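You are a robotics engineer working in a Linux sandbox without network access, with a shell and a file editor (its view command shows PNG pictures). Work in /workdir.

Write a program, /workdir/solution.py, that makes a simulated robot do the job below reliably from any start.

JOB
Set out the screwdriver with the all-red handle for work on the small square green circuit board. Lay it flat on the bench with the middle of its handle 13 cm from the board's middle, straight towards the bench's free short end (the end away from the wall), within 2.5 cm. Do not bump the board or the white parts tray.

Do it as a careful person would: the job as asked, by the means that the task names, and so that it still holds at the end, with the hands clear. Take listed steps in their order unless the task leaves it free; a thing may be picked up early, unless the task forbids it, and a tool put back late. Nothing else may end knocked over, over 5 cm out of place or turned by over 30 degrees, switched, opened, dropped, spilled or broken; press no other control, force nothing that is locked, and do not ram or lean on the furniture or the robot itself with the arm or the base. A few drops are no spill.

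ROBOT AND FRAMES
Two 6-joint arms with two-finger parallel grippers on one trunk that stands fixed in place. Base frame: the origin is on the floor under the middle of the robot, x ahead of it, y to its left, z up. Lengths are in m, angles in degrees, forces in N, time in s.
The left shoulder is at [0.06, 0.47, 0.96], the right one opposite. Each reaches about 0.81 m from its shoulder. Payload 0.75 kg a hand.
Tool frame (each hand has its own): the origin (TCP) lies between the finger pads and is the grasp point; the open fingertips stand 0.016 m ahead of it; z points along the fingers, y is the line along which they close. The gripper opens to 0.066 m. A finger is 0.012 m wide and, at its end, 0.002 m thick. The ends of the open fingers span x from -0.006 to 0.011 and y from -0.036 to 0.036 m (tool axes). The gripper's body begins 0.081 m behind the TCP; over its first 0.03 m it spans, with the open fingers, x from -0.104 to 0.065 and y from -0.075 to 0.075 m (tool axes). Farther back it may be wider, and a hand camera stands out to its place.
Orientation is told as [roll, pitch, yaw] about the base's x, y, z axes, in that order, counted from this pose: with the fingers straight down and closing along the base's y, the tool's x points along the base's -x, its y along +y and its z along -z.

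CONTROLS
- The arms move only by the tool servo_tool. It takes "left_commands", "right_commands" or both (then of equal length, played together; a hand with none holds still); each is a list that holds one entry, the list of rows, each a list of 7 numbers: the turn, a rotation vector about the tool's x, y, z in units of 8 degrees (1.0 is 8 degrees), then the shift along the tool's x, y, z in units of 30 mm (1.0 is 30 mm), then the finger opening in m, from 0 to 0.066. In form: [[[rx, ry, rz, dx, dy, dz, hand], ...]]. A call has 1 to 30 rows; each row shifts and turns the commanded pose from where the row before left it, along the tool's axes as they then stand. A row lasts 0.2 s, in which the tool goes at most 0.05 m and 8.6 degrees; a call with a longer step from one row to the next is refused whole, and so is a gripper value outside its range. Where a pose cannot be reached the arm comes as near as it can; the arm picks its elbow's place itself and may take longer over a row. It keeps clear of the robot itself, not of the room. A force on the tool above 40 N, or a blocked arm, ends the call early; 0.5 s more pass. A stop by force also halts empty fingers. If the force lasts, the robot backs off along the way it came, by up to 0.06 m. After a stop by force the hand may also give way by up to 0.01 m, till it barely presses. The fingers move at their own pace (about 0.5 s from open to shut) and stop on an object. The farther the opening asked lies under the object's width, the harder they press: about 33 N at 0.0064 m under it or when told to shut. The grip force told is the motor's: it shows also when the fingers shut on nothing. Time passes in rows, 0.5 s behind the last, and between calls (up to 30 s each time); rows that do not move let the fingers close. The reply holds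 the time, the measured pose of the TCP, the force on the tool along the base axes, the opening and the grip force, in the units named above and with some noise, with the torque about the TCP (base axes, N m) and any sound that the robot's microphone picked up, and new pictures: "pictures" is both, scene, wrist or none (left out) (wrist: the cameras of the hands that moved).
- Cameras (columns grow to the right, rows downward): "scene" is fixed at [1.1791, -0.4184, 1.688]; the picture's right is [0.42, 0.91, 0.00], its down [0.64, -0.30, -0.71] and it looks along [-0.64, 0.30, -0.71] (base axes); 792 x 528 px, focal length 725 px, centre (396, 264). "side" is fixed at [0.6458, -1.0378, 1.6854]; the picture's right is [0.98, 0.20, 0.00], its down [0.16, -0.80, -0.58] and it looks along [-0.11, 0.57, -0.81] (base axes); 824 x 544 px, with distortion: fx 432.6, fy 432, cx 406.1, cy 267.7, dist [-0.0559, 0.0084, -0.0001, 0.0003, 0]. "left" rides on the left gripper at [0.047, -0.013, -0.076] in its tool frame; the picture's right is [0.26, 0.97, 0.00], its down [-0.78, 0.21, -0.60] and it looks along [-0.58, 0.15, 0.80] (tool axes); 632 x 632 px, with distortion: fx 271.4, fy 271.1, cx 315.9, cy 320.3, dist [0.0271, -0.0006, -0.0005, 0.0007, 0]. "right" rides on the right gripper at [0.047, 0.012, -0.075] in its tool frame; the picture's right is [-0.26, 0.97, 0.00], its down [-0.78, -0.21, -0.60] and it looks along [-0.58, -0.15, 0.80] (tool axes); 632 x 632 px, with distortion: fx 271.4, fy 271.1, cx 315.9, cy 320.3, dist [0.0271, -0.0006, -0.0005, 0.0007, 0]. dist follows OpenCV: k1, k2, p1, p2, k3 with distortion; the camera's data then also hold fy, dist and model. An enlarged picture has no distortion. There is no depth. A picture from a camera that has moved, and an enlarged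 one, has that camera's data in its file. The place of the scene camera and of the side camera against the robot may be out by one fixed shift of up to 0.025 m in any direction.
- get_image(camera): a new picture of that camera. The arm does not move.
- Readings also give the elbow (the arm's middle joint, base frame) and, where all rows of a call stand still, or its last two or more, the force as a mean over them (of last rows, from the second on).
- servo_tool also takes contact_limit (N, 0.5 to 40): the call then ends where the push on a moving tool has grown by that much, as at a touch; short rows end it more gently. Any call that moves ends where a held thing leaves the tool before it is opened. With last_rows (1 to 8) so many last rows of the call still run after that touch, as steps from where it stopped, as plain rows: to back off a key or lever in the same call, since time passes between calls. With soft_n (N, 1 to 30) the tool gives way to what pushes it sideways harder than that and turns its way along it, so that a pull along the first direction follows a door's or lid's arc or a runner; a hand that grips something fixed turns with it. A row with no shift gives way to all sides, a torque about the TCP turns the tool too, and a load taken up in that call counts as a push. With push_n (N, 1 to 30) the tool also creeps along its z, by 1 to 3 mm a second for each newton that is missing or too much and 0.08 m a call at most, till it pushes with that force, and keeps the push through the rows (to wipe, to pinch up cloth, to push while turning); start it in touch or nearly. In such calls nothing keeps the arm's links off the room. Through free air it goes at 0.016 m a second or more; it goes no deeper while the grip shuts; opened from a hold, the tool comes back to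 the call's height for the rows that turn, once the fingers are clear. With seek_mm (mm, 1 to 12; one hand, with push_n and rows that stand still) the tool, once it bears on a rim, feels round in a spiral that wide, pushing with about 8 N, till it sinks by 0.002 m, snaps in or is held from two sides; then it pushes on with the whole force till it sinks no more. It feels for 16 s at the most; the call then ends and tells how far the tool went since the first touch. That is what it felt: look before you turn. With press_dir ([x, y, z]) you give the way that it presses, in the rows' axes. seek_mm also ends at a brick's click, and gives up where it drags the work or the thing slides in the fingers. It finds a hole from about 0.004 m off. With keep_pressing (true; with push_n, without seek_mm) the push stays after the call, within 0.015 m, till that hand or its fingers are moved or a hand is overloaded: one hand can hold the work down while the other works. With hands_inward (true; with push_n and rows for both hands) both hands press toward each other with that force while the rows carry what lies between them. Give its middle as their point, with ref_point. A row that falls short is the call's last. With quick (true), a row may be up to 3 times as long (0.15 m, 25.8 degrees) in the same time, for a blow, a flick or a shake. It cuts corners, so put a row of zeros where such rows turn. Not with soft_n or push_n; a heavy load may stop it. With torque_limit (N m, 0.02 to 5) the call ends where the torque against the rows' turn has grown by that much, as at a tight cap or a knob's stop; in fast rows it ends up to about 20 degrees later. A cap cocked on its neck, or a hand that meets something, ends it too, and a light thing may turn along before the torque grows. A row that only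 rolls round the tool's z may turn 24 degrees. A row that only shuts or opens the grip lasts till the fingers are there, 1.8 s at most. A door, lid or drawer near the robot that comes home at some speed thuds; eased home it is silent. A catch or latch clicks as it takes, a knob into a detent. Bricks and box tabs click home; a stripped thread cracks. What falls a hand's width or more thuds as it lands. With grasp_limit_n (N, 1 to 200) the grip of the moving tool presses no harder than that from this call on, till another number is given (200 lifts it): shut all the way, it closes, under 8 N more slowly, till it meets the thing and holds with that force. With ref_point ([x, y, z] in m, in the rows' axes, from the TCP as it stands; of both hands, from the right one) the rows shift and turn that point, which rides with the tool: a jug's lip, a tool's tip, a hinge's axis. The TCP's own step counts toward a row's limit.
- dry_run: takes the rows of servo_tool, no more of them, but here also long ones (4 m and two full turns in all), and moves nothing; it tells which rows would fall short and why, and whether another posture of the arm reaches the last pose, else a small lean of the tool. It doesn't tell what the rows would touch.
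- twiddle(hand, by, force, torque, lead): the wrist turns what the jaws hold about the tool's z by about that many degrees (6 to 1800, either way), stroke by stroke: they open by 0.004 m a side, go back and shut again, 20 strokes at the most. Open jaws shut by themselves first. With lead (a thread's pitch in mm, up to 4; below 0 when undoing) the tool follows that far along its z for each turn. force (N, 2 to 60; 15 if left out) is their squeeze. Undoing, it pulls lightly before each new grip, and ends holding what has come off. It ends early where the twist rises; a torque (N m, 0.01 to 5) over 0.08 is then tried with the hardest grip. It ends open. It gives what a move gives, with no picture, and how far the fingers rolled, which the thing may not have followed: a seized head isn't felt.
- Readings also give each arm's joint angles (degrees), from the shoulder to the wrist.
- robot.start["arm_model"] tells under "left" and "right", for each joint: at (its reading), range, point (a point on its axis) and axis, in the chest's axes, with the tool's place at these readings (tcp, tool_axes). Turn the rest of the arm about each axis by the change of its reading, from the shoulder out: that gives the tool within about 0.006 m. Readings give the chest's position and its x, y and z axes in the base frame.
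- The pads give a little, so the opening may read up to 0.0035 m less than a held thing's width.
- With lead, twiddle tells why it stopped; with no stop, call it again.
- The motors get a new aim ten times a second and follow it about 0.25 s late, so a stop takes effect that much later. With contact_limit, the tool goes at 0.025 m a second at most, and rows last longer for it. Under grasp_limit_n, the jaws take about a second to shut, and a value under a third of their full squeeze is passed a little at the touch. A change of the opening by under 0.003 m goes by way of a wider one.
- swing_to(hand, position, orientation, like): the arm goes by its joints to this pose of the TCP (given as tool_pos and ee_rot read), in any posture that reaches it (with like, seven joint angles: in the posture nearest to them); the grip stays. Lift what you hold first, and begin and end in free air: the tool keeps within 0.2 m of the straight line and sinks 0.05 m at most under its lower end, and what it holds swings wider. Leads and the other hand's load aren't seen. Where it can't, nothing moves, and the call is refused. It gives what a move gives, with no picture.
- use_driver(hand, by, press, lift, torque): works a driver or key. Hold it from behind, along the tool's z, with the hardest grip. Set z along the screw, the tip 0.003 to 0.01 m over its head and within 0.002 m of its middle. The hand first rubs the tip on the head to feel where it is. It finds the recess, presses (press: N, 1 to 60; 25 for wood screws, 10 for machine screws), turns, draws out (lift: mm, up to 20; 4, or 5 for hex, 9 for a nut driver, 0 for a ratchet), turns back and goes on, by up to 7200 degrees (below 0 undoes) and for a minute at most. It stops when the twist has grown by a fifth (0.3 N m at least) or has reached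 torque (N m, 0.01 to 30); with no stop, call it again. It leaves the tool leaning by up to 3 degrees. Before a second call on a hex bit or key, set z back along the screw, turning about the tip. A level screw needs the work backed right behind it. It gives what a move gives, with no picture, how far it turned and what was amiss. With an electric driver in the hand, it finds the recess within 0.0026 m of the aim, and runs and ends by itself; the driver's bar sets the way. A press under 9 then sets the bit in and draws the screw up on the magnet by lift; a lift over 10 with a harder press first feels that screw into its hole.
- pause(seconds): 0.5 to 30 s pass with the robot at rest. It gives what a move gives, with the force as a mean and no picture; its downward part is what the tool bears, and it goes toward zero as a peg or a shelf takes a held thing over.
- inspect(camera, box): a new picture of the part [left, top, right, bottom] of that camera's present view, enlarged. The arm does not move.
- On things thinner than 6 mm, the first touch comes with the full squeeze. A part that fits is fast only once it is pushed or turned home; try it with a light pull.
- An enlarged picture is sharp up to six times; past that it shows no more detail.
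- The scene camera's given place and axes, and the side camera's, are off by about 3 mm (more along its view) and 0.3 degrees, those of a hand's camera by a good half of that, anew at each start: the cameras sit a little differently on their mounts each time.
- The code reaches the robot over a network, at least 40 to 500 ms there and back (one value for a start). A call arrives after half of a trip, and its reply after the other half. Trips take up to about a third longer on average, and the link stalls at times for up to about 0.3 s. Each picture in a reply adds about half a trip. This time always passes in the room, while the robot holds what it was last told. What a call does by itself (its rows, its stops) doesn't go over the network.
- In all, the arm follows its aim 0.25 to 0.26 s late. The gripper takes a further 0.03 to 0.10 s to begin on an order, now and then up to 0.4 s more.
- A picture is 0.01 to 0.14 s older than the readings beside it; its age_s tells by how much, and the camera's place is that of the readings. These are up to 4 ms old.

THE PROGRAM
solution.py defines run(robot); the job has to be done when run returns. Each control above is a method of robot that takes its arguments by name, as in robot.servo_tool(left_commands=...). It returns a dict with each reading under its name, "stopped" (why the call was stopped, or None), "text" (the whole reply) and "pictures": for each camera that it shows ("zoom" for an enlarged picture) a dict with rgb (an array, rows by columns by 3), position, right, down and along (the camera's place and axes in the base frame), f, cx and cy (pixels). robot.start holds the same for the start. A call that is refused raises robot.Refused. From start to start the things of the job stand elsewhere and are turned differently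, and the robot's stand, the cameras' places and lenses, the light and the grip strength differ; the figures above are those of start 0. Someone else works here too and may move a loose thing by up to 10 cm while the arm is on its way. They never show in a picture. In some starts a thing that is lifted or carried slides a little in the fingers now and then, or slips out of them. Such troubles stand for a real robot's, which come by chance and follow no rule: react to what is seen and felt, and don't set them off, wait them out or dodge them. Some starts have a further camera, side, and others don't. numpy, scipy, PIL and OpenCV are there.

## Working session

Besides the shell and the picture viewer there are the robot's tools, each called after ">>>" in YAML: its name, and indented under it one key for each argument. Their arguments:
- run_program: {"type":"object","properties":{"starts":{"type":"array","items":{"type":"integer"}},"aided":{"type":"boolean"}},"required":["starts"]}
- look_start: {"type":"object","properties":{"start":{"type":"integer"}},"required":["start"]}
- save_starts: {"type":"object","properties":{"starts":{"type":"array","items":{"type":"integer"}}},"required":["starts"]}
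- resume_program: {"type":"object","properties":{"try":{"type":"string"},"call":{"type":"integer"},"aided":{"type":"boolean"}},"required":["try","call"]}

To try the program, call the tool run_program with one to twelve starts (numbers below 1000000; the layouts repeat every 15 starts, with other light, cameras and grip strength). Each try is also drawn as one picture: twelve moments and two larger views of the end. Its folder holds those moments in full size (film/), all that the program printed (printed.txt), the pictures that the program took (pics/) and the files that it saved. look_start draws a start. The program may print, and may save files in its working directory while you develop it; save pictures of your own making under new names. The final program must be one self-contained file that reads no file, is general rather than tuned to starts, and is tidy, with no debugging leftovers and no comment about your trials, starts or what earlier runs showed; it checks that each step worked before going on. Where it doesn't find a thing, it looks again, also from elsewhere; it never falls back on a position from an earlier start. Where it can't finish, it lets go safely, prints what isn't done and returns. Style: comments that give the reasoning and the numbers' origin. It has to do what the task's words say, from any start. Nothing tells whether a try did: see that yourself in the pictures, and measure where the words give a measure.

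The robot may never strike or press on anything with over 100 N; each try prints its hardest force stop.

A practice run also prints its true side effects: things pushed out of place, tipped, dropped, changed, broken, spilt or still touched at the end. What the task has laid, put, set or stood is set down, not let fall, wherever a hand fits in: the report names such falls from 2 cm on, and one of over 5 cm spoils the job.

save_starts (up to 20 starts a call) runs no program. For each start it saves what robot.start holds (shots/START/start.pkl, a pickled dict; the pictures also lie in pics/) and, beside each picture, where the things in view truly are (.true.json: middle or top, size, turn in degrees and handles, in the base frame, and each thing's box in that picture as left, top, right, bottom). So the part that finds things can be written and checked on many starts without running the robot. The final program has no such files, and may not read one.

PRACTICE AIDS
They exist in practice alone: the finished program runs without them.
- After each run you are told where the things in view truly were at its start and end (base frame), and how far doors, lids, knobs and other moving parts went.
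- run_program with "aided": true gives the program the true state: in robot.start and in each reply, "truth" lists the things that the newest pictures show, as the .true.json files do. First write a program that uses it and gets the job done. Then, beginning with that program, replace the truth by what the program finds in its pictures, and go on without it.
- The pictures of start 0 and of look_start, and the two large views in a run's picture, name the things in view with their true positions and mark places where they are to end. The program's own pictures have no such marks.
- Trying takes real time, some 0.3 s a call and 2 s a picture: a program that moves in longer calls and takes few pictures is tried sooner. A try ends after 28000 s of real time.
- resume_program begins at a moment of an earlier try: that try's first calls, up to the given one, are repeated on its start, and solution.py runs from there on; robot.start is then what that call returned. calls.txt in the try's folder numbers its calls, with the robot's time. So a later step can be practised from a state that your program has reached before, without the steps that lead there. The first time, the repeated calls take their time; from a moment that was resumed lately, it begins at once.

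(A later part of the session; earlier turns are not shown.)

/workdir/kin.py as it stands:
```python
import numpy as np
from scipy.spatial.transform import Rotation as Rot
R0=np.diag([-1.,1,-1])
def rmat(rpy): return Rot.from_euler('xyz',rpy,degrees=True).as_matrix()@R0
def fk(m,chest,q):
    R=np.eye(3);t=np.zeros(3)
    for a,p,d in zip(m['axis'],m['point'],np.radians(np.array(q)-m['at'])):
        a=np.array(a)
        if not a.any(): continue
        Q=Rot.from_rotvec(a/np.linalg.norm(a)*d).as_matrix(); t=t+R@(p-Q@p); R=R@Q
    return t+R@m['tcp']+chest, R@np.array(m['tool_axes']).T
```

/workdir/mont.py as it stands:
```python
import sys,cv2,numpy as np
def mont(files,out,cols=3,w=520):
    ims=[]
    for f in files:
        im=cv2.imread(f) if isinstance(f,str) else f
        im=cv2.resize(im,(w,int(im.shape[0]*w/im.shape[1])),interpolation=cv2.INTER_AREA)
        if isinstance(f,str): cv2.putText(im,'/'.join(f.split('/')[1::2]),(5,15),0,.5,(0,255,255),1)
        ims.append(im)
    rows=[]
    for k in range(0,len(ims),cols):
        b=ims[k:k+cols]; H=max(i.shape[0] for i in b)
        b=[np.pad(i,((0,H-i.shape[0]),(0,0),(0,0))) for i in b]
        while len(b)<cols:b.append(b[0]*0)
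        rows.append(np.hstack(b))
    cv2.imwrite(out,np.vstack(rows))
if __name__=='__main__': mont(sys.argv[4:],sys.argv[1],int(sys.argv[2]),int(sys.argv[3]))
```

>>> run_program:
  starts: [0,7]

```text
start 0: the program ran to its end; ended at 177 s after 104 calls; force stops 0; side effects: none; picture: runs/006_start0/film.png
truly, at the start (base frame, m): red screwdriver middle [0.586, 0.08, 0.792], turned -180.0 degrees; bare bench edge top [0.425, -0.33, 0.78], turned 90.0 degrees; power board middle [0.396, -0.219, 0.784], turned 90.0 degrees; white parts tray middle [0.728, -0.045, 0.797], turned 179.0 degrees
truly, at the end (base frame, m): red screwdriver middle [0.586, 0.08, 0.792], turned -180.0 degrees; bare bench edge top [0.425, -0.33, 0.78], turned 90.0 degrees; power board middle [0.396, -0.219, 0.784], turned 90.0 degrees; white parts tray middle [0.728, -0.045, 0.797], turned 179.0 degrees
truly, parts that move: transmitter model wheel turns from 0 (shut) to 360 (open) degrees: -0 at the start, -0 to -0 on the way, -0 at the end; arm switch turns from -16 (shut) to 16 (open) degrees: -16 at the start, -16 to -16 on the way, -16 at the end; transmitter select key slides from 0 (shut) to 1 (open) mm: -0 at the start, -0 to -0 on the way, -0 at the end; pitch stick turns from 0 (shut) to 24 (open) degrees: -0.1 at the start, -0.1 to -0.1 on the way, -0.1 at the end; roll stick turns from 0 (shut) to 22 (open) degrees: -0 at the start, -0 to -0 on the way, -0 at the end; transmitter back key slides from 0 (shut) to 1 (open) mm: -0 at the start, -0 to -0 on the way, -0 at the end; throttle stick turns from -24 (shut) to 24 (open) degrees: -24 at the start, -24 to -24 on the way, -24 at the end; transmitter cal key slides from 0 (shut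) to 1 (open) mm: -0 at the start, -0 to -0 on the way, -0 at the end

start 7: the program ran to its end; ended at 173 s after 104 calls; force stops 0; side effects: none; picture: runs/006_start7/film.png
truly, at the start (base frame, m): red screwdriver middle [0.602, 0.075, 0.792], turned -180.0 degrees; bare bench edge top [0.475, -0.38, 0.78], turned 90.0 degrees; power board middle [0.442, -0.227, 0.784], turned 90.0 degrees; white parts tray middle [0.769, -0.016, 0.797], turned -8.0 degrees
truly, at the end (base frame, m): red screwdriver middle [0.602, 0.075, 0.792], turned -180.0 degrees; bare bench edge top [0.475, -0.38, 0.78], turned 90.0 degrees; power board middle [0.442, -0.227, 0.784], turned 90.0 degrees; white parts tray middle [0.769, -0.016, 0.797], turned -8.0 degrees
truly, parts that move: beeper switch turns from -16 (shut) to 16 (open) degrees: -16 at the start, -16 to -16 on the way, -16 at the end; transmitter model wheel turns from 0 (shut) to 360 (open) degrees: -0 at the start, -0 to -0 on the way, -0 at the end; pitch stick turns from 0 (shut) to 24 (open) degrees: -0.1 at the start, -0.1 to -0.1 on the way, -0.1 at the end; roll stick turns from 0 (shut) to 22 (open) degrees: -0 at the start, -0 to -0 on the way, -0 at the end; transmitter select key slides from 0 (shut) to 1 (open) mm: -0 at the start, -0 to -0 on the way, -0 at the end; arm switch turns from -16 (shut) to 16 (open) degrees: -16 at the start, -16 to -16 on the way, -16 at the end; transmitter back key slides from 0 (shut) to 1 (open) mm: -0 at the start, -0 to -0 on the way, -0 at the end; transmitter cal key slides from 0 (shut) to 1 (open) mm: -0 at the start, -0 to -0 on the way, -0 at the end
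```

```bash
cd /workdir; cat >> kin.py <<'E'
def ik(m,chest,p,R,q):
    from scipy.optimize import least_squares
    idx=[0,1,3,4,5,6];q=np.array(q,float)
    def f(x):
        qq=q.copy();qq[idx]=x;a,B=fk(m,chest,qq)
        return np.r_[(a-p)*1000,Rot.from_matrix(B@R.T).as_rotvec()*200]
    q[idx]=least_squares(f,q[idx]).x
    return q
E
cat > fr.py <<'E'
import pickle,numpy as np,sys
from kin import *
np.set_printoptions(linewidth=200,suppress=True,precision=1)
for st in (0,7):
    M,ch,L=pickle.load(open(f'runs/006_start{st}/log.pkl','rb'))
    prev=None;D=[]
    for k,(h,p,R,r) in enumerate(L):
        qm=np.array(r[h+'_joint angles']);qc=ik(M[h],ch,p,R,qm);idx=[0,1,3,4,5,6]
        if prev is not None and st==0 and k<36: print(h[0],'dq',(qc-prev)[idx],'err',(qm-qc)[idx],'mm',(r[h+'_tool_pos']-p)*1000,'F',r[h+'_contact_force'])
        if prev is not None: D.append((h=='left',(qc-prev)[idx],(qm-qc)[idx],(qm-pm)[idx]))
        prev=qc;pm=qm
    for left in (1,0):
        dq=np.array([d[1] for d in D if d[0]==left]);e=np.array([d[2] for d in D if d[0]==left]);dm=np.array([d[3] for d in D if d[0]==left])
        for j in range(6):
            up=(dm[:,j]>.4)&(dq[:,j]>0);dn=(dm[:,j]<-.4)&(dq[:,j]<0)
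            print(st,left,j,'up %.2f+-%.2f dn %.2f+-%.2f'%(e[up,j].mean(),e[up,j].std(),e[dn,j].mean(),e[dn,j].std()),up.sum(),dn.sum())
E
python3 fr.py
```

```text
l dq [-2.9 -2.4  2.4  1.4 -1.5 -3.2] err [ 0.   2.  -0.9  0.8  0.5 -0.6] mm [ -0.6  -1.8 -17.3] F [19.0, -16.6, -1.2]
l dq [-2.3  4.1 -4.8  1.6 -0.5 -3. ] err [ 0.1 -0.5  0.2  0.9  0.4 -0.6] mm [-3.  -0.4  2.2] F [-20.9, 13.0, -0.8]
l dq [-0.  -0.5 -1.3  0.8  1.6 -1.2] err [-0.   0.1 -0.1  0.9  0.1 -0.6] mm [-1.7 -1.7 -2.4] F [-19.0, 13.3, -3.0]
l dq [ 2.   4.1 -6.7 -0.1  3.2  0.6] err [-0.3 -0.3  0.1  1.   0.1 -0.9] mm [-0.7  1.1  1.2] F [-23.2, 18.9, -2.2]
l dq [-0.3 -3.3  6.  -0.9 -2.5  1.4] err [ 0.   2.3 -0.8  0.9  0.5 -0.8] mm [ -2.   -1.6 -22.9] F [25.6, -20.5, -0.7]
l dq [ 1.  -1.7  3.2 -1.2 -0.7  2.1] err [-0.3  2.6 -1.3  1.1  0.5 -1.1] mm [  0.9   1.  -22.7] F [24.6, -18.8, -2.7]
l dq [-1.2 -4.5  4.7  0.6 -0.7 -1.3] err [ 0.   2.1 -0.7  0.8  0.3 -0.5] mm [ -1.   -1.8 -20.1] F [22.1, -18.9, -1.8]
l dq [ 2.2 -4.3  8.9 -3.4 -2.7  5.9] err [-0.3  2.1 -0.5  0.9  0.1 -0.7] mm [  0.9   1.5 -19.2] F [20.5, -16.4, -2.6]
l dq [-0.2 -0.7 -1.2  1.1  1.4 -1.6] err [-0.1  2.2  0.3  0.5 -0.2 -0.2] mm [ -2.    1.1 -24.8] F [-0.9, 1.3, -8.9]
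l dq [ 0.  -0.7  0.6  0.1  0.1 -0.1] err [-0.1  2.1 -0.3  0.5 -0.1 -0.2] mm [ -0.1  -0.2 -20.3] F [12.1, -9.6, -4.2]
l dq [-0.   1.7 -0.9 -0.4 -0.7  0.6] err [-0.1  0.3  0.4  0.7  0.3 -0.5] mm [-2.8  1.7 -7.5] F [-10.1, 8.7, -1.7]
l dq [ 0.4  0.8 -0.9 -0.1  0.3  0.3] err [-0.2 -0.4  0.4  0.7 -0.  -0.4] mm [-1.7  1.3  1.2] F [-15.9, 13.8, -2.7]
l dq [ 2.7  4.1 -6.6  0.   3.6  0.9] err [-0.1 -0.4 -0.1  0.7  0.3 -0.6] mm [-1.   0.2  3.5] F [-14.7, 14.4, -1.6]
l dq [ 0.6  0.9 -3.4  0.8  2.4 -1.1] err [-0.1 -0.2 -0.2  0.6  0.3 -0.3] mm [0.2 0.7 3. ] F [-19.4, 19.0, -2.8]
l dq [-0.9  1.4 -1.1  0.2 -0.8 -0.6] err [ 0.1 -0.3 -0.3  0.7  0.6 -0.4] mm [-2.2 -0.9  2.9] F [-18.1, 15.2, -1.4]
l dq [-0.7 -3.2 10.1 -3.  -6.1  4.4] err [ 0.2  2.2 -0.9  0.8  0.5 -0.6] mm [ -2.1  -2.4 -19.2] F [20.1, -18.1, -3.3]
l dq [ 14.3 -14.3  28.1  -2.  -19.6  -5.6] err [-0.1  1.4  0.1 -0.2 -0.3  0.1] mm [ -0.3   2.1 -13.6] F [10.2, -15.3, -3.6]
l dq [-0.7  1.6 -0.6 -0.6 -1.2  0.3] err [ 0.2 -0.3  0.7  0.  -0.1 -0. ] mm [-3.6  1.4 -1.5] F [-5.3, 6.9, 1.0]
l dq [-0.1  0.3  0.5 -1.  -0.7  1. ] err [ 0.1 -0.6  0.2  0.3  0.1 -0.3] mm [-1.7 -0.3  4.7] F [-2.2, 1.8, 3.5]
l dq [ 2.6 -1.8  5.7 -8.2 -1.4 10.7] err [-0.2  1.1 -0.3  0.  -0.  -0. ] mm [ 1.2  1.3 -7.9] F [8.5, -13.6, -3.1]
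l dq [ 0.2  1.6 -3.2  2.5  1.2 -2.5] err [-0.3 -0.5  0.7 -0.3 -0.5  0.3] mm [0.3 2.7 1.7] F [-6.5, 13.4, -0.2]
l dq [-0.9  1.8 -1.7  0.5 -0.6 -1.1] err [ 0.1 -0.6  0.6 -0.2 -0.2  0.3] mm [-1.7  1.2  3.4] F [-9.8, 12.7, 2.8]
l dq [-1.1 -0.6  2.1 -1.6 -1.7  1.1] err [ 0.   0.  -0.5  0.1 -0.1 -0.2] mm [ 1.1 -2.9  3.8] F [3.5, -7.4, 3.4]
l dq [ 0.6 -0.4  0.7 -0.9  0.1  1.4] err [-0.3  0.4 -0.7  0.3 -0.2 -0.5] mm [ 3.7 -0.9  0.8] F [6.3, -6.7, -0.2]
l dq [ 0.2  0.5 -1.   0.6  0.4 -0.5] err [-0.3 -0.2  0.3 -0.  -0.4  0. ] mm [0.9 2.1 0.5] F [-5.4, 10.8, -0.9]
l dq [-0.6 -0.   0.1  0.4 -0.4 -0.8] err [-0.  -0.1  0.2 -0.1 -0.1  0.1] mm [-0.5  0.9  0.4] F [-3.8, 4.4, 1.5]
l dq [-0.9 -1.3 -0.   2.9  0.4 -3.8] err [-0.1  1.1  0.2 -0.  -0.5 -0. ] mm [ -1.9   1.2 -11.4] F [2.7, -4.5, -6.5]
l dq [-0.6  2.  -1.6 -0.1 -0.6 -0.3] err [ 0.1 -0.9  0.8  0.1 -0.1  0. ] mm [-2.5  1.6  4. ] F [-9.0, 11.0, 4.0]
l dq [ 1.3 -1.   1.7 -2.4  0.2  3.4] err [-0.3  0.1 -0.2 -0.1 -0.4 -0.1] mm [ 2.3 -0.4  0.8] F [4.8, -7.1, -0.9]
l dq [ 2.6 -2.8  5.3 -6.4 -0.2  8.6] err [-0.3  1.7 -0.6 -0.2 -0.4  0. ] mm [  2.2   0.8 -12. ] F [9.2, -14.4, -8.4]
l dq [-0.8 -5.   2.3  5.5  1.3 -6.5] err [ 0.1  1.3 -0.1 -0.6 -0.5  0.7] mm [-1.3 -1.3 -9.6] F [9.7, -13.8, -7.0]
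l dq [ 0.1  0.9 -0.4 -0.8 -0.3  0.9] err [ 0.1  0.4  0.3 -0.5 -0.2  0.3] mm [-1.5  1.  -5. ] F [0.5, -3.9, -0.2]
l dq [ 0.5  0.4 -1.   0.6  0.6 -0.3] err [-0.3 -0.1  0.7 -0.3 -0.5  0.4] mm [-0.3  3.8 -3.1] F [-4.5, 9.6, -3.5]
l dq [-18.7  -0.2 -11.3  35.2  29.9 -21.3] err [ 0.1 -0.4  0.8  0.3 -0.5 -0.4] mm [-3.   0.1 -0.1] F [-10.8, 9.2, -3.0]
l dq [-0.4 -0.7  1.   0.  -0.4 -0.4] err [ 0.   0.3 -0.3  0.4 -0.1 -0.2] mm [ 0.4 -1.9 -0.2] F [7.1, -7.0, 4.1]
0 1 0 up -0.26+-0.08 dn 0.04+-0.07 14 15
0 1 1 up -0.44+-0.22 dn 1.69+-0.73 7 14
0 1 2 up -0.49+-0.29 dn 0.38+-0.37 22 17
0 1 3 up 0.22+-0.50 dn 0.30+-0.48 13 14
0 1 4 up -0.18+-0.33 dn 0.14+-0.27 11 19
0 1 5 up -0.47+-0.35 dn -0.18+-0.36 17 18
0 0 0 up -0.22+-0.07 dn 0.14+-0.13 13 10
0 0 1 up -0.40+-0.19 dn 1.46+-0.63 9 14
0 0 2 up -0.59+-0.34 dn 0.32+-0.20 20 16
0 0 3 up 0.24+-0.27 dn 0.57+-0.35 12 15
0 0 4 up -0.32+-0.24 dn 0.22+-0.31 17 19
0 0 5 up -0.43+-0.20 dn -0.15+-0.15 21 20
7 1 0 up -0.24+-0.13 dn 0.06+-0.09 14 17
7 1 1 up -0.61+-0.07 dn 1.37+-0.60 6 13
7 1 2 up -0.30+-0.22 dn 0.56+-0.20 22 18
7 1 3 up -0.09+-0.39 dn 0.08+-0.34 13 15
7 1 4 up -0.28+-0.11 dn 0.15+-0.15 11 19
7 1 5 up -0.20+-0.29 dn 0.15+-0.30 17 19
7 0 0 up -0.26+-0.09 dn 0.07+-0.09 11 12
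7 0 1 up -0.48+-0.32 dn 1.42+-0.57 9 14
7 0 2 up -0.47+-0.24 dn 0.37+-0.33 19 16
7 0 3 up 0.77+-0.29 dn 1.08+-0.11 13 14
7 0 4 up -0.19+-0.17 dn 0.28+-0.20 17 19
7 0 5 up -0.63+-0.29 dn -0.43+-0.28 21 18
```

```bash
cd /workdir; cat > bd.py <<'E'
import pickle,glob,numpy as np,cv2
from mont import mont
def proj(p,X):
    d=np.asarray(X)-p['position']; z=d@p['along']
    return np.stack([p['cx']+p['f']*(d@p['right'])/z,p['cy']+p['f']*(d@p['down'])/z],-1)
ims=[]
for st,cam,n,w,dz in ((8,'scene','power board',.05,.003),(9,'side','power board',.05,.003),(13,'scene','power board',.05,.003),(1,'side','white parts tray',.1,.017),(16,'side','white parts tray',.1,.017),(9,'scene','white parts tray',.1,.017)):
    d=pickle.load(open(f'runs/003_start{st}/z.pkl','rb')); p=d['zoom'][cam,n if 'board' in n else 'red screwdriver']
    c=np.array(d['truth'][n]['centre'])+[0,0,dz]
    s,r=np.meshgrid(np.linspace(-w,w,500),np.linspace(-w,w,500))
    uv=proj(p,c+s[...,None]*[1,0,0]+r[...,None]*[0,-1,0]).astype(np.float32)
    ims.append(cv2.remap(p['rgb'],uv[...,0],uv[...,1],cv2.INTER_LINEAR)[...,::-1].copy())
mont(ims,'pics/a.png',3,500)
E
python3 bd.py
```

```text
(no output)
```

View /workdir/pics/a.png

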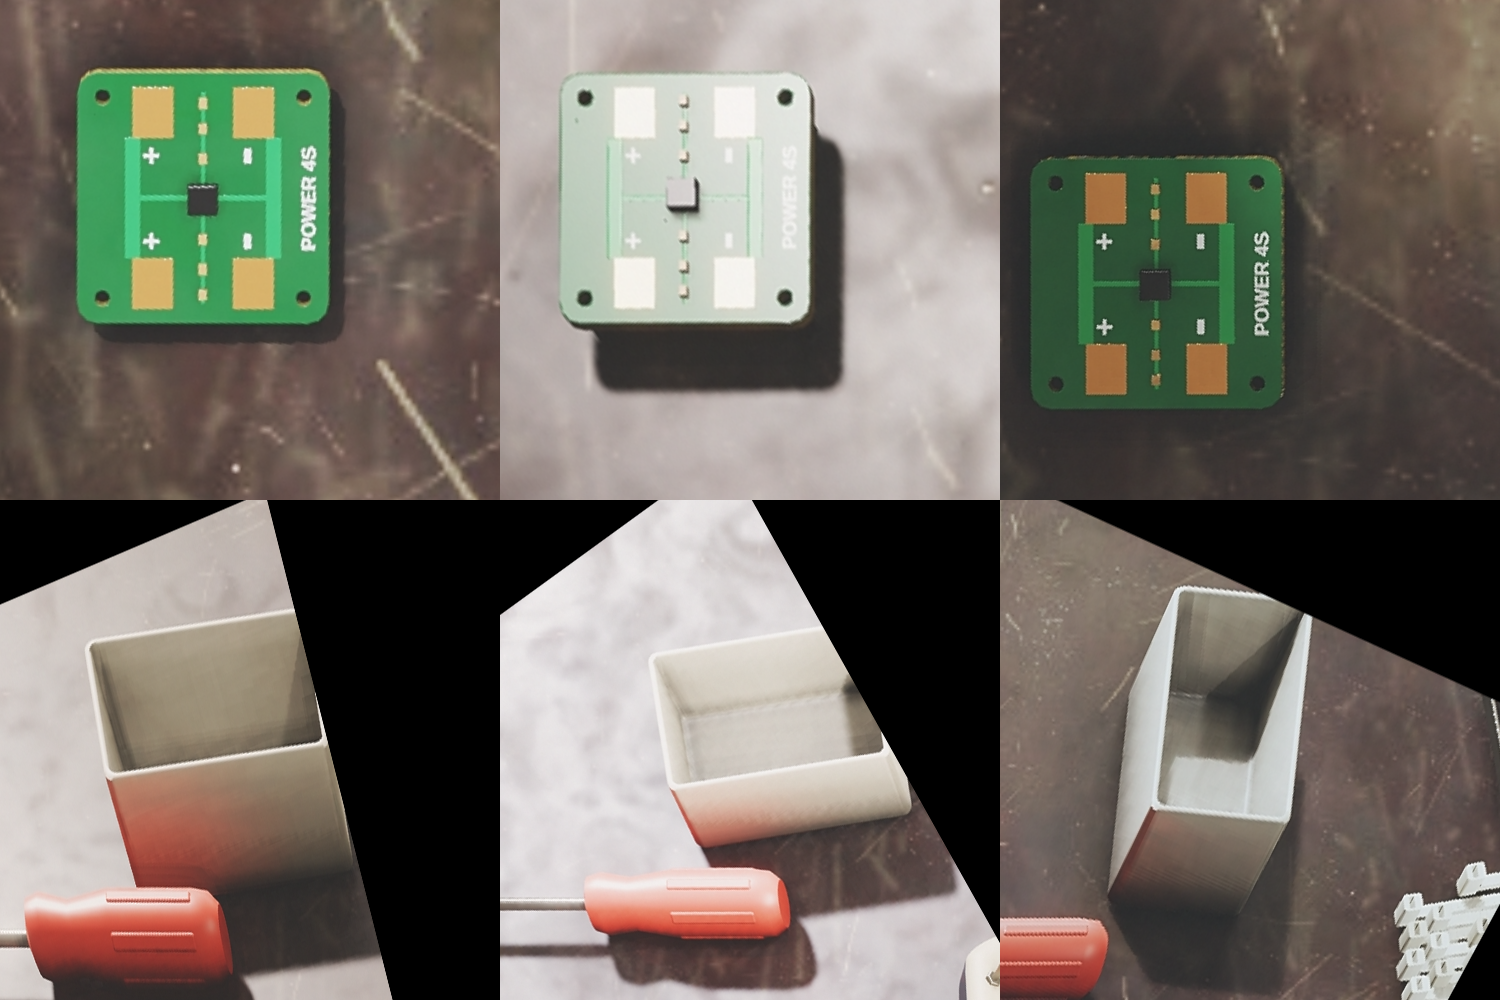

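```bash
mkdir -p /workdir/src; cd /workdir; cat > src/a_head.py <<'E'
"""Lay the red screwdriver on the bench, 13 cm from the green board towards the free end.

The fixed cameras tell where the things lie relative to each other; their unknown shift
drops out of such differences. The hand's camera tells where the handle lies relative to
the fingers, whatever the joint readings say. The job is a loop: look, move the
screwdriver, look again, until it is measured to lie at the goal.
Lengths are in m and angles in degrees unless a name says otherwise.
"""
from dataclasses import dataclass, replace
from itertools import product

import cv2
import numpy as np
from scipy import ndimage
from scipy.optimize import least_squares
from scipy.spatial.transform import Rotation

# ---- The job ----
GOAL_DISTANCE = 0.13
GOAL_TOLERANCE = 0.025

# ---- The things, measured in enlarged pictures ----
BENCH_Z = 0.78  # first guess only: the handle's apparent size corrects it for each camera
# The handle is a body of revolution: (place on its axis from its middle, radius), from
# the collar, where the shaft comes out, to the butt.
HANDLE_PROFILE = np.array([(-40, 4.0), (-37.5, 9.2), (-32, 10.3), (-20, 9.0), (-4, 11.4),
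                           (0, 11.7), (30, 11.7), (36, 10.5), (40, 7.3)]) / 1000
HANDLE_RADIUS = 0.0117
SHAFT_TIP = -0.099  # on the same axis
BOARD_SIDE = 0.05
BOARD_TOP = 0.007
TRAY_SIZE = (0.09, 0.056)
TRAY_TOP = 0.034

UP = np.array([0.0, 0.0, 1.0])


def unit(v):
    return v / np.linalg.norm(v, axis=-1, keepdims=True)


def heading(degrees):
    return np.array([np.cos(np.radians(degrees)), np.sin(np.radians(degrees)), 0.0])


def yaw_of(v):
    return np.degrees(np.arctan2(v[1], v[0]))


def turn(axis, degrees):
    return Rotation.from_rotvec(np.radians(degrees) * np.asarray(axis, float)).as_matrix()


def flat_distance(a, b):
    return np.linalg.norm((a - b)[..., :2], axis=-1)


E
cat > src/b_vision.py <<'E'
# ======================================== Seeing ========================================

class View:
    """A picture with its camera's geometry."""

    def __init__(self, picture):
        self.rgb = np.asarray(picture["rgb"], np.float32)
        self.size = np.array(self.rgb.shape[1::-1])
        self.position = np.asarray(picture["position"], float)
        self.axes = np.array([picture[k] for k in ("right", "down", "along")], float)
        self.f = np.array([picture["f"], picture.get("fy", picture["f"])])
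        # The given centre counts from the first pixel's corner, arrays from its middle.
        self.centre = np.array([picture["cx"], picture["cy"]]) - 0.5
        self.dist = np.asarray(picture.get("dist", np.zeros(5)), float)

    def _distort(self, xy):
        k1, k2, p1, p2, k3 = self.dist
        x, y = xy[..., 0], xy[..., 1]
        r2 = np.minimum(x * x + y * y, 4.0)  # the polynomial folds back far outside the picture
        k = 1 + r2 * (k1 + r2 * (k2 + r2 * k3))
        return np.stack([x * k + 2 * p1 * x * y + p2 * (r2 + 2 * x * x),
                         y * k + 2 * p2 * x * y + p1 * (r2 + 2 * y * y)], -1)

    def project(self, points):
        local = (points - self.position) @ self.axes.T
        xy = np.clip(local[..., :2] / np.maximum(local[..., 2:], 1e-4), -3, 3)
        return self._distort(xy) * self.f + self.centre

    def rays(self, pixels):
        seen = (pixels - self.centre) / self.f
        xy = seen.copy()
        for _ in range(8):
            xy += seen - self._distort(xy)
        return unit(xy @ self.axes[:2] + self.axes[2])

    def inside(self, pixels, margin=0):
        return np.all((pixels >= margin) & (pixels <= self.size - 1 - margin), -1)

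    def pixel_size(self, point):
        return np.linalg.norm(point - self.position) / self.f[0]

    def colours(self, pixels, blur=0.0):
        """The picture's colours at a two-dimensional array of pixel places."""
        rgb = cv2.GaussianBlur(self.rgb, (0, 0), blur) if blur > 0.4 else self.rgb
        return cv2.remap(rgb, pixels.astype(np.float32), None, cv2.INTER_LINEAR,
                         borderMode=cv2.BORDER_REPLICATE)

    def top_view(self, centre, half, step):
        """The level plane through centre, seen from above: colours, places, where it shows."""
        offsets = np.arange(-round(half / step), round(half / step) + 1) * step
        x, y = np.meshgrid(offsets, offsets)
        places = centre + np.stack([x, y, 0 * x], -1)
        pixels = self.project(places)
        shown = self.inside(pixels)
        rgb = self.colours(pixels, 0.4 * step / self.pixel_size(centre))
        rgb[~shown] = np.median(rgb[shown], axis=0) if shown.any() else 0
        return rgb, places, shown


def redness(rgb):
    """High for the handle, from dark red to washed-out pink; low for orange, where G > B."""
    r, g, b = np.moveaxis(rgb, -1, 0)
    return r - g - 1.5 * np.maximum(g - b, 0)


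@dataclass
class Handle:
    middle: np.ndarray
    axis: np.ndarray     # from the collar to the butt
    score: float = 0.0   # how well a picture bears it out, 0 to 1

    def at(self, along):
        return self.middle + np.multiply.outer(along, self.axis)

    def across(self):
        side = unit(np.cross(UP, self.axis))
        return side, np.cross(self.axis, side)


def _profile_distances(step=0.00025, reach=0.07):
    """Signed distance to the handle's surface, tabled over (place on the axis, radius)."""
    half = np.vstack([[HANDLE_PROFILE[0, 0], 0], HANDLE_PROFILE, [HANDLE_PROFILE[-1, 0], 0]])
    grid = np.stack(np.meshgrid(np.arange(-reach, reach, step), np.arange(0, reach / 2, step),
                                indexing="ij"), -1)
    table = np.full(grid.shape[:2], np.inf)
    for a, b in zip(half, half[1:]):
        t = np.clip((grid - a) @ (b - a) / ((b - a) @ (b - a)), 0, 1)
        table = np.minimum(table, np.linalg.norm(grid - a - t[..., None] * (b - a), axis=-1))
    table[grid[..., 1] < np.interp(grid[..., 0], *HANDLE_PROFILE.T, left=0, right=0)] *= -1
    return lambda along, radius: ndimage.map_coordinates(
        table, [(along + reach) / step, radius / step], order=1, mode="nearest")


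handle_distance = _profile_distances()


def ray_misses(origin, rays, handle):
    """By how much each ray misses the handle: zero on its outline, negative inside it."""
    depth = rays @ (handle.middle - origin)
    steps = depth[:, None] + np.linspace(-0.045, 0.045, 91)
    points = origin - handle.middle + rays[:, None] * steps[..., None]
    along = points @ handle.axis
    radius = np.sqrt(np.maximum((points ** 2).sum(-1) - along ** 2, 0))
    return handle_distance(along, radius).min(1)


def handle_outline(view, handle, count=120):
    """Pixels around the handle's silhouette, their outward normals, and pixels within it."""
    side, top = handle.across()
    angles = np.linspace(0, 2 * np.pi, 40, endpoint=False)
    ring = np.outer(np.cos(angles), side) + np.outer(np.sin(angles), top)
    rings = view.project(np.array([handle.at(s) + r * ring for s, r in HANDLE_PROFILE]))
    low = rings.min((0, 1))
    scale = 300 / max(np.ptp(rings, axis=(0, 1)).max(), 1.0)  # drawn large, for sub-pixel places
    mask = np.zeros((304, 304), np.uint8)
    drawn = np.round((rings - low) * scale + 1).astype(np.int32)
    for a, b in zip(drawn, drawn[1:]):
        cv2.fillConvexPoly(mask, cv2.convexHull(np.vstack([a, b])), 1)
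    edge = cv2.findContours(mask, cv2.RETR_EXTERNAL, cv2.CHAIN_APPROX_NONE)[0][0][:, 0]
    tangent = np.roll(edge, -5, 0) - np.roll(edge, 5, 0) + 1e-9
    normals = unit(np.stack([-tangent[:, 1], tangent[:, 0]], -1))
    pick = np.linspace(0, len(edge), count, endpoint=False).astype(int)
    within = np.argwhere(cv2.erode(mask, np.ones((13, 13)))[::6, ::6])[:, ::-1] * 6
    return (edge[pick] - 1) / scale + low, normals[pick], (within - 1) / scale + low


def outline_edges(view, handle, reach):
    """The best edge from red to not red within reach of each outline point, and its strength."""
    points, normals, _ = handle_outline(view, handle)
    pixel = view.pixel_size(handle.middle)
    span = max(1.2, 0.0006 / pixel)  # half the length over which an edge is taken, px
    step = span / 3
    half = int(max(reach / pixel, 1.5) / step) + 4
    offsets = np.arange(-half, half + 1) * step
    rgb = view.colours(points[:, None] + normals[:, None] * offsets[:, None], span / 2)
    inner, outer = rgb[:, :-6], rgb[:, 6:]
    fall = (inner[..., 0] - inner[..., 1]) - (outer[..., 0] - outer[..., 1])
    # Red light on the bench can hide the change of colour, so brightness counts as well.
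    strength = fall + 0.5 * np.abs(inner.mean(-1) - outer.mean(-1))
    strength *= np.clip(redness(inner) / 25, 0, 1) * np.clip(1 + fall / 20, 0, 1)
    best = np.argmax(strength[:, 1:-1], 1) + 1
    a, b, c = (strength[np.arange(len(best)), best + k] for k in (-1, 0, 1))
    between = np.clip((a - c) / (2 * np.minimum(a - 2 * b + c, -1e-6)), -1, 1)
    edges = points + normals * (offsets[best + 3] + between * step)[:, None]
    return edges, b * view.inside(edges, 2)


def fit_handle(view, guess, height_sigma, tilt_sigma, reaches=(0.007, 0.004, 0.002, 0.0012)):
    """Move the guess until its silhouette lies on the picture's edges.

    The sigmas tell how far the guess's height and tilt may be trusted. The score is the
    share of the outline that has an edge on it, times the share of the inside that is red.
    """
    side, top = guess.across()

    def moved(x):  # three shifts in mm, then yaw and tilt in degrees
        return Handle(guess.middle + x[:3] / 1000,
                      unit(guess.axis + np.radians(x[3]) * side + np.radians(x[4]) * top))

    sigmas = np.array([50, 50, height_sigma * 1000, 30, tilt_sigma])
    noise = max(0.0003, 0.4 * view.pixel_size(guess.middle))
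    x = np.zeros(5)
    for reach in reaches:
        edges, strength = outline_edges(view, moved(x), reach)
        rays = view.rays(edges[strength > 12])
        if len(rays) < 30:
            return replace(guess, score=0.0)
        scale = max(noise, reach / 4)

        def residuals(x):
            miss = ray_misses(view.position, rays, moved(x)) / scale
            # Cauchy's loss against stray edges; neighbouring edges err alike, hence the 0.5.
            return np.r_[0.5 * np.sign(miss) * np.sqrt(np.log1p(miss ** 2)), x / sigmas]

        def slopes(x):
            here = residuals(x)
            return np.stack([(residuals(x + d) - here) / 0.02 for d in np.eye(5) * 0.02], 1)

        x = least_squares(residuals, x, slopes, max_nfev=12, ftol=1e-4).x
    handle = moved(x)
    edges, strength = outline_edges(view, handle, 0.002)
    on_outline = np.abs(ray_misses(view.position, view.rays(edges), handle)) < 2.5 * noise
    within = handle_outline(view, handle)[2]
    red = redness(view.colours(within[None])) > 12 if len(within) else [0]
    return replace(handle, score=np.mean(on_outline & (strength > 12)) * np.mean(red))


def handle_candidates(view, centre, half):
    """Red bars of about the handle's size in the plane through centre, the likeliest first."""
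    step = 0.002
    rgb, places, _ = view.top_view(centre, half, step)
    # A pink highlight is barely redder than the bench's stains, but it is much brighter.
    red = np.clip(redness(rgb) * np.clip(rgb[..., 0] / 130, 0, 1.6), 0, 60)
    x, y = np.meshgrid(*[np.arange(-30, 31) * step] * 2)
    best, best_yaw = np.zeros_like(red), np.zeros_like(red)
    for yaw in range(0, 180, 15):
        c, s, _ = heading(yaw)
        along, across = np.abs(x * c + y * s), np.abs(y * c - x * s)
        bar = (along < 0.038) & (across < 0.010)
        around = (along < 0.054) & (across < 0.028) & ((along > 0.044) | (across > 0.016))
        response = cv2.filter2D(red, -1, np.float32(bar / bar.sum() - around / around.sum()))
        best_yaw[response > best] = yaw
        best = np.maximum(best, response)
    return [Handle(places[i], heading(best_yaw[i])) for i in peaks(best, 12, 15)]


def peaks(response, least, apart):
    """Indices of the local maxima above least, the highest first."""
    found, left = [], response.copy()
    while len(found) < 4 and left.max() > least:
        row, col = np.unravel_index(left.argmax(), left.shape)
        found.append((row, col))
        left[max(row - apart, 0):row + apart + 1, max(col - apart, 0):col + apart + 1] = least
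    return found


def find_handle(view, centre, half, height_sigma, tilt_sigma):
    """The screwdriver's handle within half of centre, or None. The neck tells its ends apart."""
    for guess in handle_candidates(view, centre, half)[:2]:
        fits = [fit_handle(view, replace(guess, axis=way * guess.axis), height_sigma, tilt_sigma)
                for way in (1, -1)]
        best = max(fits, key=lambda fit: fit.score)
        if best.score > 0.6:
            return best
    return None


def board_candidates(view, centre, half, step):
    """(correlation, middle) of places that look like the board, the best first.

    Glare bleaches the board but leaves it greener than the bench and its own four copper
    pads, so the pattern of G - R is matched regardless of its contrast.
    """
    rgb, places, shown = view.top_view(centre, half, step)
    green = rgb[..., 1] - rgb[..., 0]
    count = round(0.036 / step)
    x, y = np.meshgrid(*[np.arange(-count, count + 1) * step] * 2)
    best = np.zeros(np.subtract(green.shape, 2 * count), np.float32)
    for yaw in range(0, 180, 10):
        c, s, _ = heading(yaw)
        u, v = np.abs(x * c + y * s), np.abs(y * c - x * s)
        pads = (np.abs(u - 0.010) < 0.004) & (np.abs(v - 0.017) < 0.005)
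        chip = np.maximum(u, v) < 0.003
        pattern = np.float32((np.maximum(u, v) < BOARD_SIDE / 2) - 1.4 * pads - 0.8 * chip)
        pattern = cv2.GaussianBlur(pattern, (0, 0), 0.7)
        best = np.maximum(best, cv2.matchTemplate(green, pattern, cv2.TM_CCOEFF_NORMED))
    best = np.pad(best, count) * shown
    return [(best[i], places[i]) for i in peaks(best, 0.4, count)]


@dataclass
class Box:
    """An upright box on the bench that must not be touched."""
    middle: np.ndarray  # on the bench's surface
    yaw: float
    size: tuple
    top: float

    def gap(self, points):
        """Level distance of points from its footprint."""
        local = np.abs((points - self.middle) @ turn(UP, self.yaw))[..., :2]
        return np.linalg.norm(np.maximum(local - np.divide(self.size, 2), 0), axis=-1)


def tray_candidates(view, centre, half, step):
    """(score, Box) of places where all four sides of the tray's rim show as pale edges."""
    rgb, places, shown = view.top_view(centre + TRAY_TOP * UP, half, step)
    grey = cv2.GaussianBlur(rgb.min(-1), (0, 0), 0.7)
    gx, gy = (cv2.Sobel(grey, -1, *order) / 8 for order in ((1, 0), (0, 1)))
    pale = np.clip((cv2.dilate(grey, np.ones((3, 3))) - 70) / 50, 0, 1) * shown
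    count = round(0.056 / step)
    x, y = np.meshgrid(*[np.arange(-count, count + 1) * step] * 2)
    best, best_yaw = np.zeros_like(grey), np.zeros_like(grey)
    for yaw in range(0, 180, 5):
        sides = []
        for angle, (length, width) in ((yaw, TRAY_SIZE), (yaw + 90, TRAY_SIZE[::-1])):
            c, s, _ = heading(angle)
            edge = np.abs(gy * c - gx * s) - 2 * np.abs(gx * c + gy * s)  # straight edges only
            edge = np.float32(cv2.dilate(np.clip(edge / 6, 0, 1), np.ones((3, 3))) * pale)
            for way in (1, -1):
                line = (np.abs(x * c + y * s) < length / 2 - 0.004) * np.maximum(
                    1 - np.abs(way * (y * c - x * s) - (width / 2 - 0.001)) / step, 0)
                sides.append(cv2.filter2D(edge, -1, np.float32(line / line.sum())))
        response = (np.min(sides, 0) + np.mean(sides, 0)) / 2
        best_yaw[response > best] = yaw
        best = np.maximum(best, response)
    return [(best[i], Box(places[i] - TRAY_TOP * UP, best_yaw[i], TRAY_SIZE, TRAY_TOP))
            for i in peaks(best, 0.4, count // 2)]


E
cat src/a_head.py src/b_vision.py > vis.py
cat > t1.py <<'E'
import pickle,glob,time,numpy as np,cv2
from vis import *
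from mont import mont
np.set_printoptions(suppress=True,precision=1,linewidth=200)
def draw(v,h):
    im=np.ascontiguousarray(v.rgb[...,::-1]).astype(np.uint8)
    if h is not None:
        o,n,w=handle_outline(v,h)
        for p in o: cv2.circle(im,tuple(np.round(p*16).astype(int)),16,(255,255,0),-1,cv2.LINE_AA,4)
    return im
if __name__=='__main__':
  for f in sorted(glob.glob('runs/003_*/z.pkl')):
    d=pickle.load(open(f,'rb'));T=d['truth']
    for cam in ('scene','side'):
        if (cam,'red screwdriver') not in d['zoom']: continue
        v=View(d['zoom'][cam,'red screwdriver']); c=np.array(T['red screwdriver']['centre'])+[.0295,0,0]
        t=time.time();h=find_handle(v,c,.07,.015,.3);t=time.time()-t
        if h is None: print(f,cam,'none');continue
        b=np.array(T['power board']['centre']);b[2]=h.middle[2]-HANDLE_RADIUS+BOARD_TOP
        B=board_candidates(View(d['zoom'][cam,'power board']),b,.09,.001)
        print(f[9:16],cam,'%.2f %.1fs'%(h.score,t),(h.middle-c)*1000,'yaw %.1f'%yaw_of(h.axis),'board %.2f'%B[0][0],'rel err',((h.middle-c)-(B[0][1]-b))[:2]*1000)
E
python3 t1.py
```

```text
start1/ scene 0.89 0.8s [-1.8 -0.  10.3] yaw 0.4 board 0.89 rel err [-1.8  2. ]
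runs/003_start1/z.pkl side none
start10 scene 0.92 0.7s [ 6.3  6.9 24.3] yaw 0.2 board 0.91 rel err [-1.7 -2.1]
start10 side 0.89 0.6s [ 3.2 19.1  9.8] yaw -0.1 board 0.92 rel err [-0.8 -2.9]
start13 scene 0.82 0.5s [-14.1  -3.3  11.4] yaw 0.0 board 0.87 rel err [ 0.9 -0.3]
start13 side 0.84 0.7s [-3.5 -8.2 20.7] yaw -0.2 board 0.83 rel err [ 1.5 -2.2]
runs/003_start14/z.pkl scene none
start14 side 0.99 0.6s [-6.9  4.6 14.1] yaw 0.0 board 0.87 rel err [ 0.1 -0.4]
start16 scene 0.93 0.6s [26.7 13.4 20.6] yaw -0.4 board 0.93 rel err [-1.3 -1.6]
start16 side 0.84 0.6s [12.3 12.1  8.1] yaw 0.1 board 0.94 rel err [1.3 0.1]
start17 scene 0.70 0.8s [-11.2  20.1  -1.5] yaw 0.7 board 0.92 rel err [3.8 3.1]
start17 side 0.97 0.7s [-13.7  12.4  18.3] yaw -0.0 board 0.94 rel err [-0.7 -1.6]
runs/003_start2/z.pkl scene none
start2/ side 1.00 0.6s [  0.7 -13.9  12.3] yaw 0.1 board 0.94 rel err [ 0.7 -1.9]
start3/ scene 0.91 0.6s [12.2  6.1 17. ] yaw 0.1 board 0.90 rel err [ 0.2 -0.9]
start3/ side 0.98 0.7s [24.6  0.5 15. ] yaw 0.0 board 0.88 rel err [-0.4 -1.5]
runs/003_start5/z.pkl scene none
runs/003_start5/z.pkl side none
runs/003_start7/z.pkl scene none
start7/ side 0.63 0.6s [17.9  5.3 22.3] yaw -0.0 board 0.86 rel err [-0.1 -3.7]
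start8/ scene 0.99 0.7s [-6.9 16.  15.2] yaw -0.1 board 0.94 rel err [ 1.1 -2. ]
start8/ side 0.88 0.7s [-5.1 11.5  9.6] yaw -0.1 board 0.93 rel err [ 1.9 -1.5]
start9/ scene 0.72 0.7s [  0.6  29.2 -10.3] yaw -0.7 board 0.92 rel err [5.6 2.2]
start9/ side 0.77 0.8s [-9.9 10.   0.3] yaw 0.3 board 0.81 rel err [3.1 0. ]
```

```bash
cd /workdir; cat > t2.py <<'E'
from t1 import *
ims=[]
for st,cam in ((1,'side'),(14,'scene'),(2,'scene'),(5,'scene'),(5,'side'),(7,'scene')):
    d=pickle.load(open(f'runs/003_start{st}/z.pkl','rb'));T=d['truth']
    v=View(d['zoom'][cam,'red screwdriver']); c=np.array(T['red screwdriver']['centre'])+[.0295,0,0]
    G=handle_candidates(v,c,.07); print(st,cam,[((g.middle-c)*1000,yaw_of(g.axis)) for g in G])
    g=G[0]; g.axis=g.axis*np.sign(g.axis[0]); h=fit_handle(v,g,.015,.3); print(h.score,(h.middle-c)*1000)
    im=draw(v,h); e,s=outline_edges(v,h,.002)
    for p,k in zip(e,s): cv2.circle(im,tuple(np.round(p).astype(int)),1,(0,255,0) if k>12 else (255,0,0),-1)
    u=v.project(h.middle).astype(int); w=int(.05/v.pixel_size(h.middle)); ims.append(cv2.getRectSubPix(im,(2*w,2*w),tuple(map(float,u))))
    w=handle_outline(v,h)[2];print(np.percentile(redness(v.colours(w[None])),[5,25,50,75]))
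mont(ims,'pics/a.png',3,450)
E
python3 t2.py
```

```text
1 side [(array([-16.,  20.,   0.]), np.float64(0.0)), (array([-32., -68.,   0.]), np.float64(90.00000250447806)), (array([ 2., 52.,  0.]), np.float64(104.99999847069179)), (array([-68.,  24.,   0.]), np.float64(0.0))]
0.3183712121212121 [-15.4  20.7  -2.4]
[ 7.6 44.6 76.7 94.5]
14 scene [(array([-12.,  40.,   0.]), np.float64(0.0)), (array([20., 40.,  0.]), np.float64(0.0)), (array([-44.,  70.,   0.]), np.float64(90.00000250447806)), (array([-44.,  38.,   0.]), np.float64(0.0))]
0.35768181818181816 [ -6.4  64.7 -14.4]
[ 25.3  61.3  87.2 102.6]
2 scene [(array([-6., 16.,  0.]), np.float64(0.0)), (array([26., 16.,  0.]), np.float64(0.0)), (array([-38.,  16.,   0.]), np.float64(0.0))]
0.5157009345794393 [-6.6 13.6  1.8]
[24.5 46.9 67.5 93.1]
5 scene [(array([18., 12.,  0.]), np.float64(30.00000044529205)), (array([-14.,   4.,   0.]), np.float64(0.0)), (array([-50.,   4.,   0.]), np.float64(0.0))]
0.13896457765667578 [41.6 20.1  6.8]
[-2.6  9.5 18.2 33.2]
5 side [(array([-10.,  18.,   0.]), np.float64(0.0)), (array([-14., -20.,   0.]), np.float64(0.0)), (array([22., 18.,  0.]), np.float64(0.0)), (array([-42.,  18.,   0.]), np.float64(0.0))]
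0.20800933125972007 [ 3.6 34.6 10.2]
[21.4 33.  40.  46.1]
7 scene [(array([ 8., 14.,  0.]), np.float64(0.0)), (array([-24.,  14.,   0.]), np.float64(0.0)), (array([ 12., -22.,   0.]), np.float64(0.0))]
0.17769562538508935 [11.9 23.   9.6]
[-3.8 13.1 27.5 40.1]
```

View /workdir/pics/a.png

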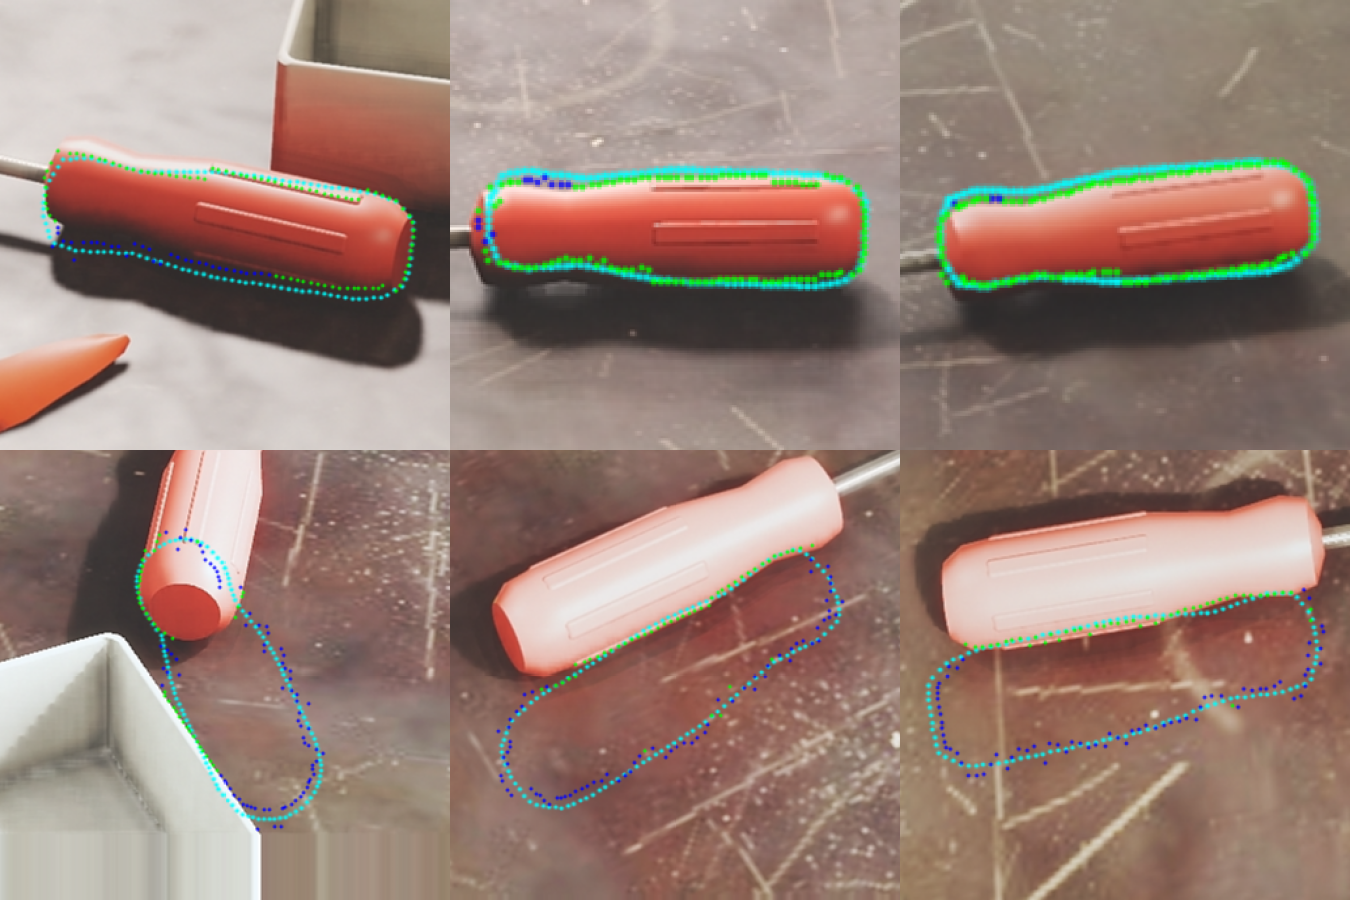

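```bash
cd /workdir; cat > t3.py <<'E'
from t1 import *
import json
POS=[];NEG=[];FAR=[]
for i in range(60):
    s=pickle.load(open(f'shots/{i}/start.pkl','rb'))
    for cam in ('scene','side'):
        T={t['name']:t for t in json.load(open(f'shots/{i}/pics/000_{cam}.true.json'))['things']}
        if 'box' not in T.get('red screwdriver',{}): continue
        v=View(s['pictures'][cam]); c=np.array(T['red screwdriver']['centre'])
        # align by the true box
        cs=np.array([[x,y,z] for x in(-.0695,.0695) for y in(-.0135,.0135) for z in(-.0117,.0117)])+c
        u=v.project(cs); b=np.array(T['red screwdriver']['box'],float)
        if b.min()<1 or b[2]>v.size[0]-2 or b[3]>v.size[1]-2: continue
        v.centre=v.centre+((b[:2]+b[2:])/2-(u.min(0)+u.max(0))/2)
        h=Handle(c+[.0295,0,0],heading(0)); o,n,w=handle_outline(v,h)
        m=np.zeros(v.rgb.shape[:2],np.uint8); cv2.fillPoly(m,[np.round(o).astype(np.int32)],1)
        POS.append(v.rgb[cv2.erode(m,np.ones((3,3)))>0]); NEG.append(v.rgb[(cv2.dilate(m,np.ones((25,25)))>0)&(cv2.dilate(m,np.ones((5,5)))==0)])
        FAR.append(v.rgb[cv2.dilate(m,np.ones((25,25)))==0][::20])
pickle.dump((POS,NEG,FAR),open('px.pkl','wb'))
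P,N,F=map(np.vstack,(POS,NEG,FAR));print(len(POS),len(P),len(N))
def H(a,fx,fy): 
    h=np.histogram2d(fy(a),fx(a),bins=128,range=[[0,256],[0,256]])[0]; return (np.log1p(h)/np.log1p(h.max()))[::-1]
ims=[]
for fx,fy in ((lambda a:a[:,0],lambda a:a[:,1]),(lambda a:(a[:,0]-a[:,1])*1.5,lambda a:128+1.5*(a[:,1]-a[:,2]))):
    ims.append(cv2.resize((np.dstack([H(F,fx,fy)*.9,H(N,fx,fy),H(P,fx,fy)])*255).astype(np.uint8),(768,768),interpolation=cv2.INTER_NEAREST))
for im in ims:
    for k in range(0,256,32): cv2.line(im,(k*3,0),(k*3,767),(70,70,70)); cv2.line(im,(0,767-k*3),(767,767-k*3),(70,70,70))
mont(ims,'pics/a.png',2,640)
E
python3 t3.py
```

```text
120 63684 238173
```

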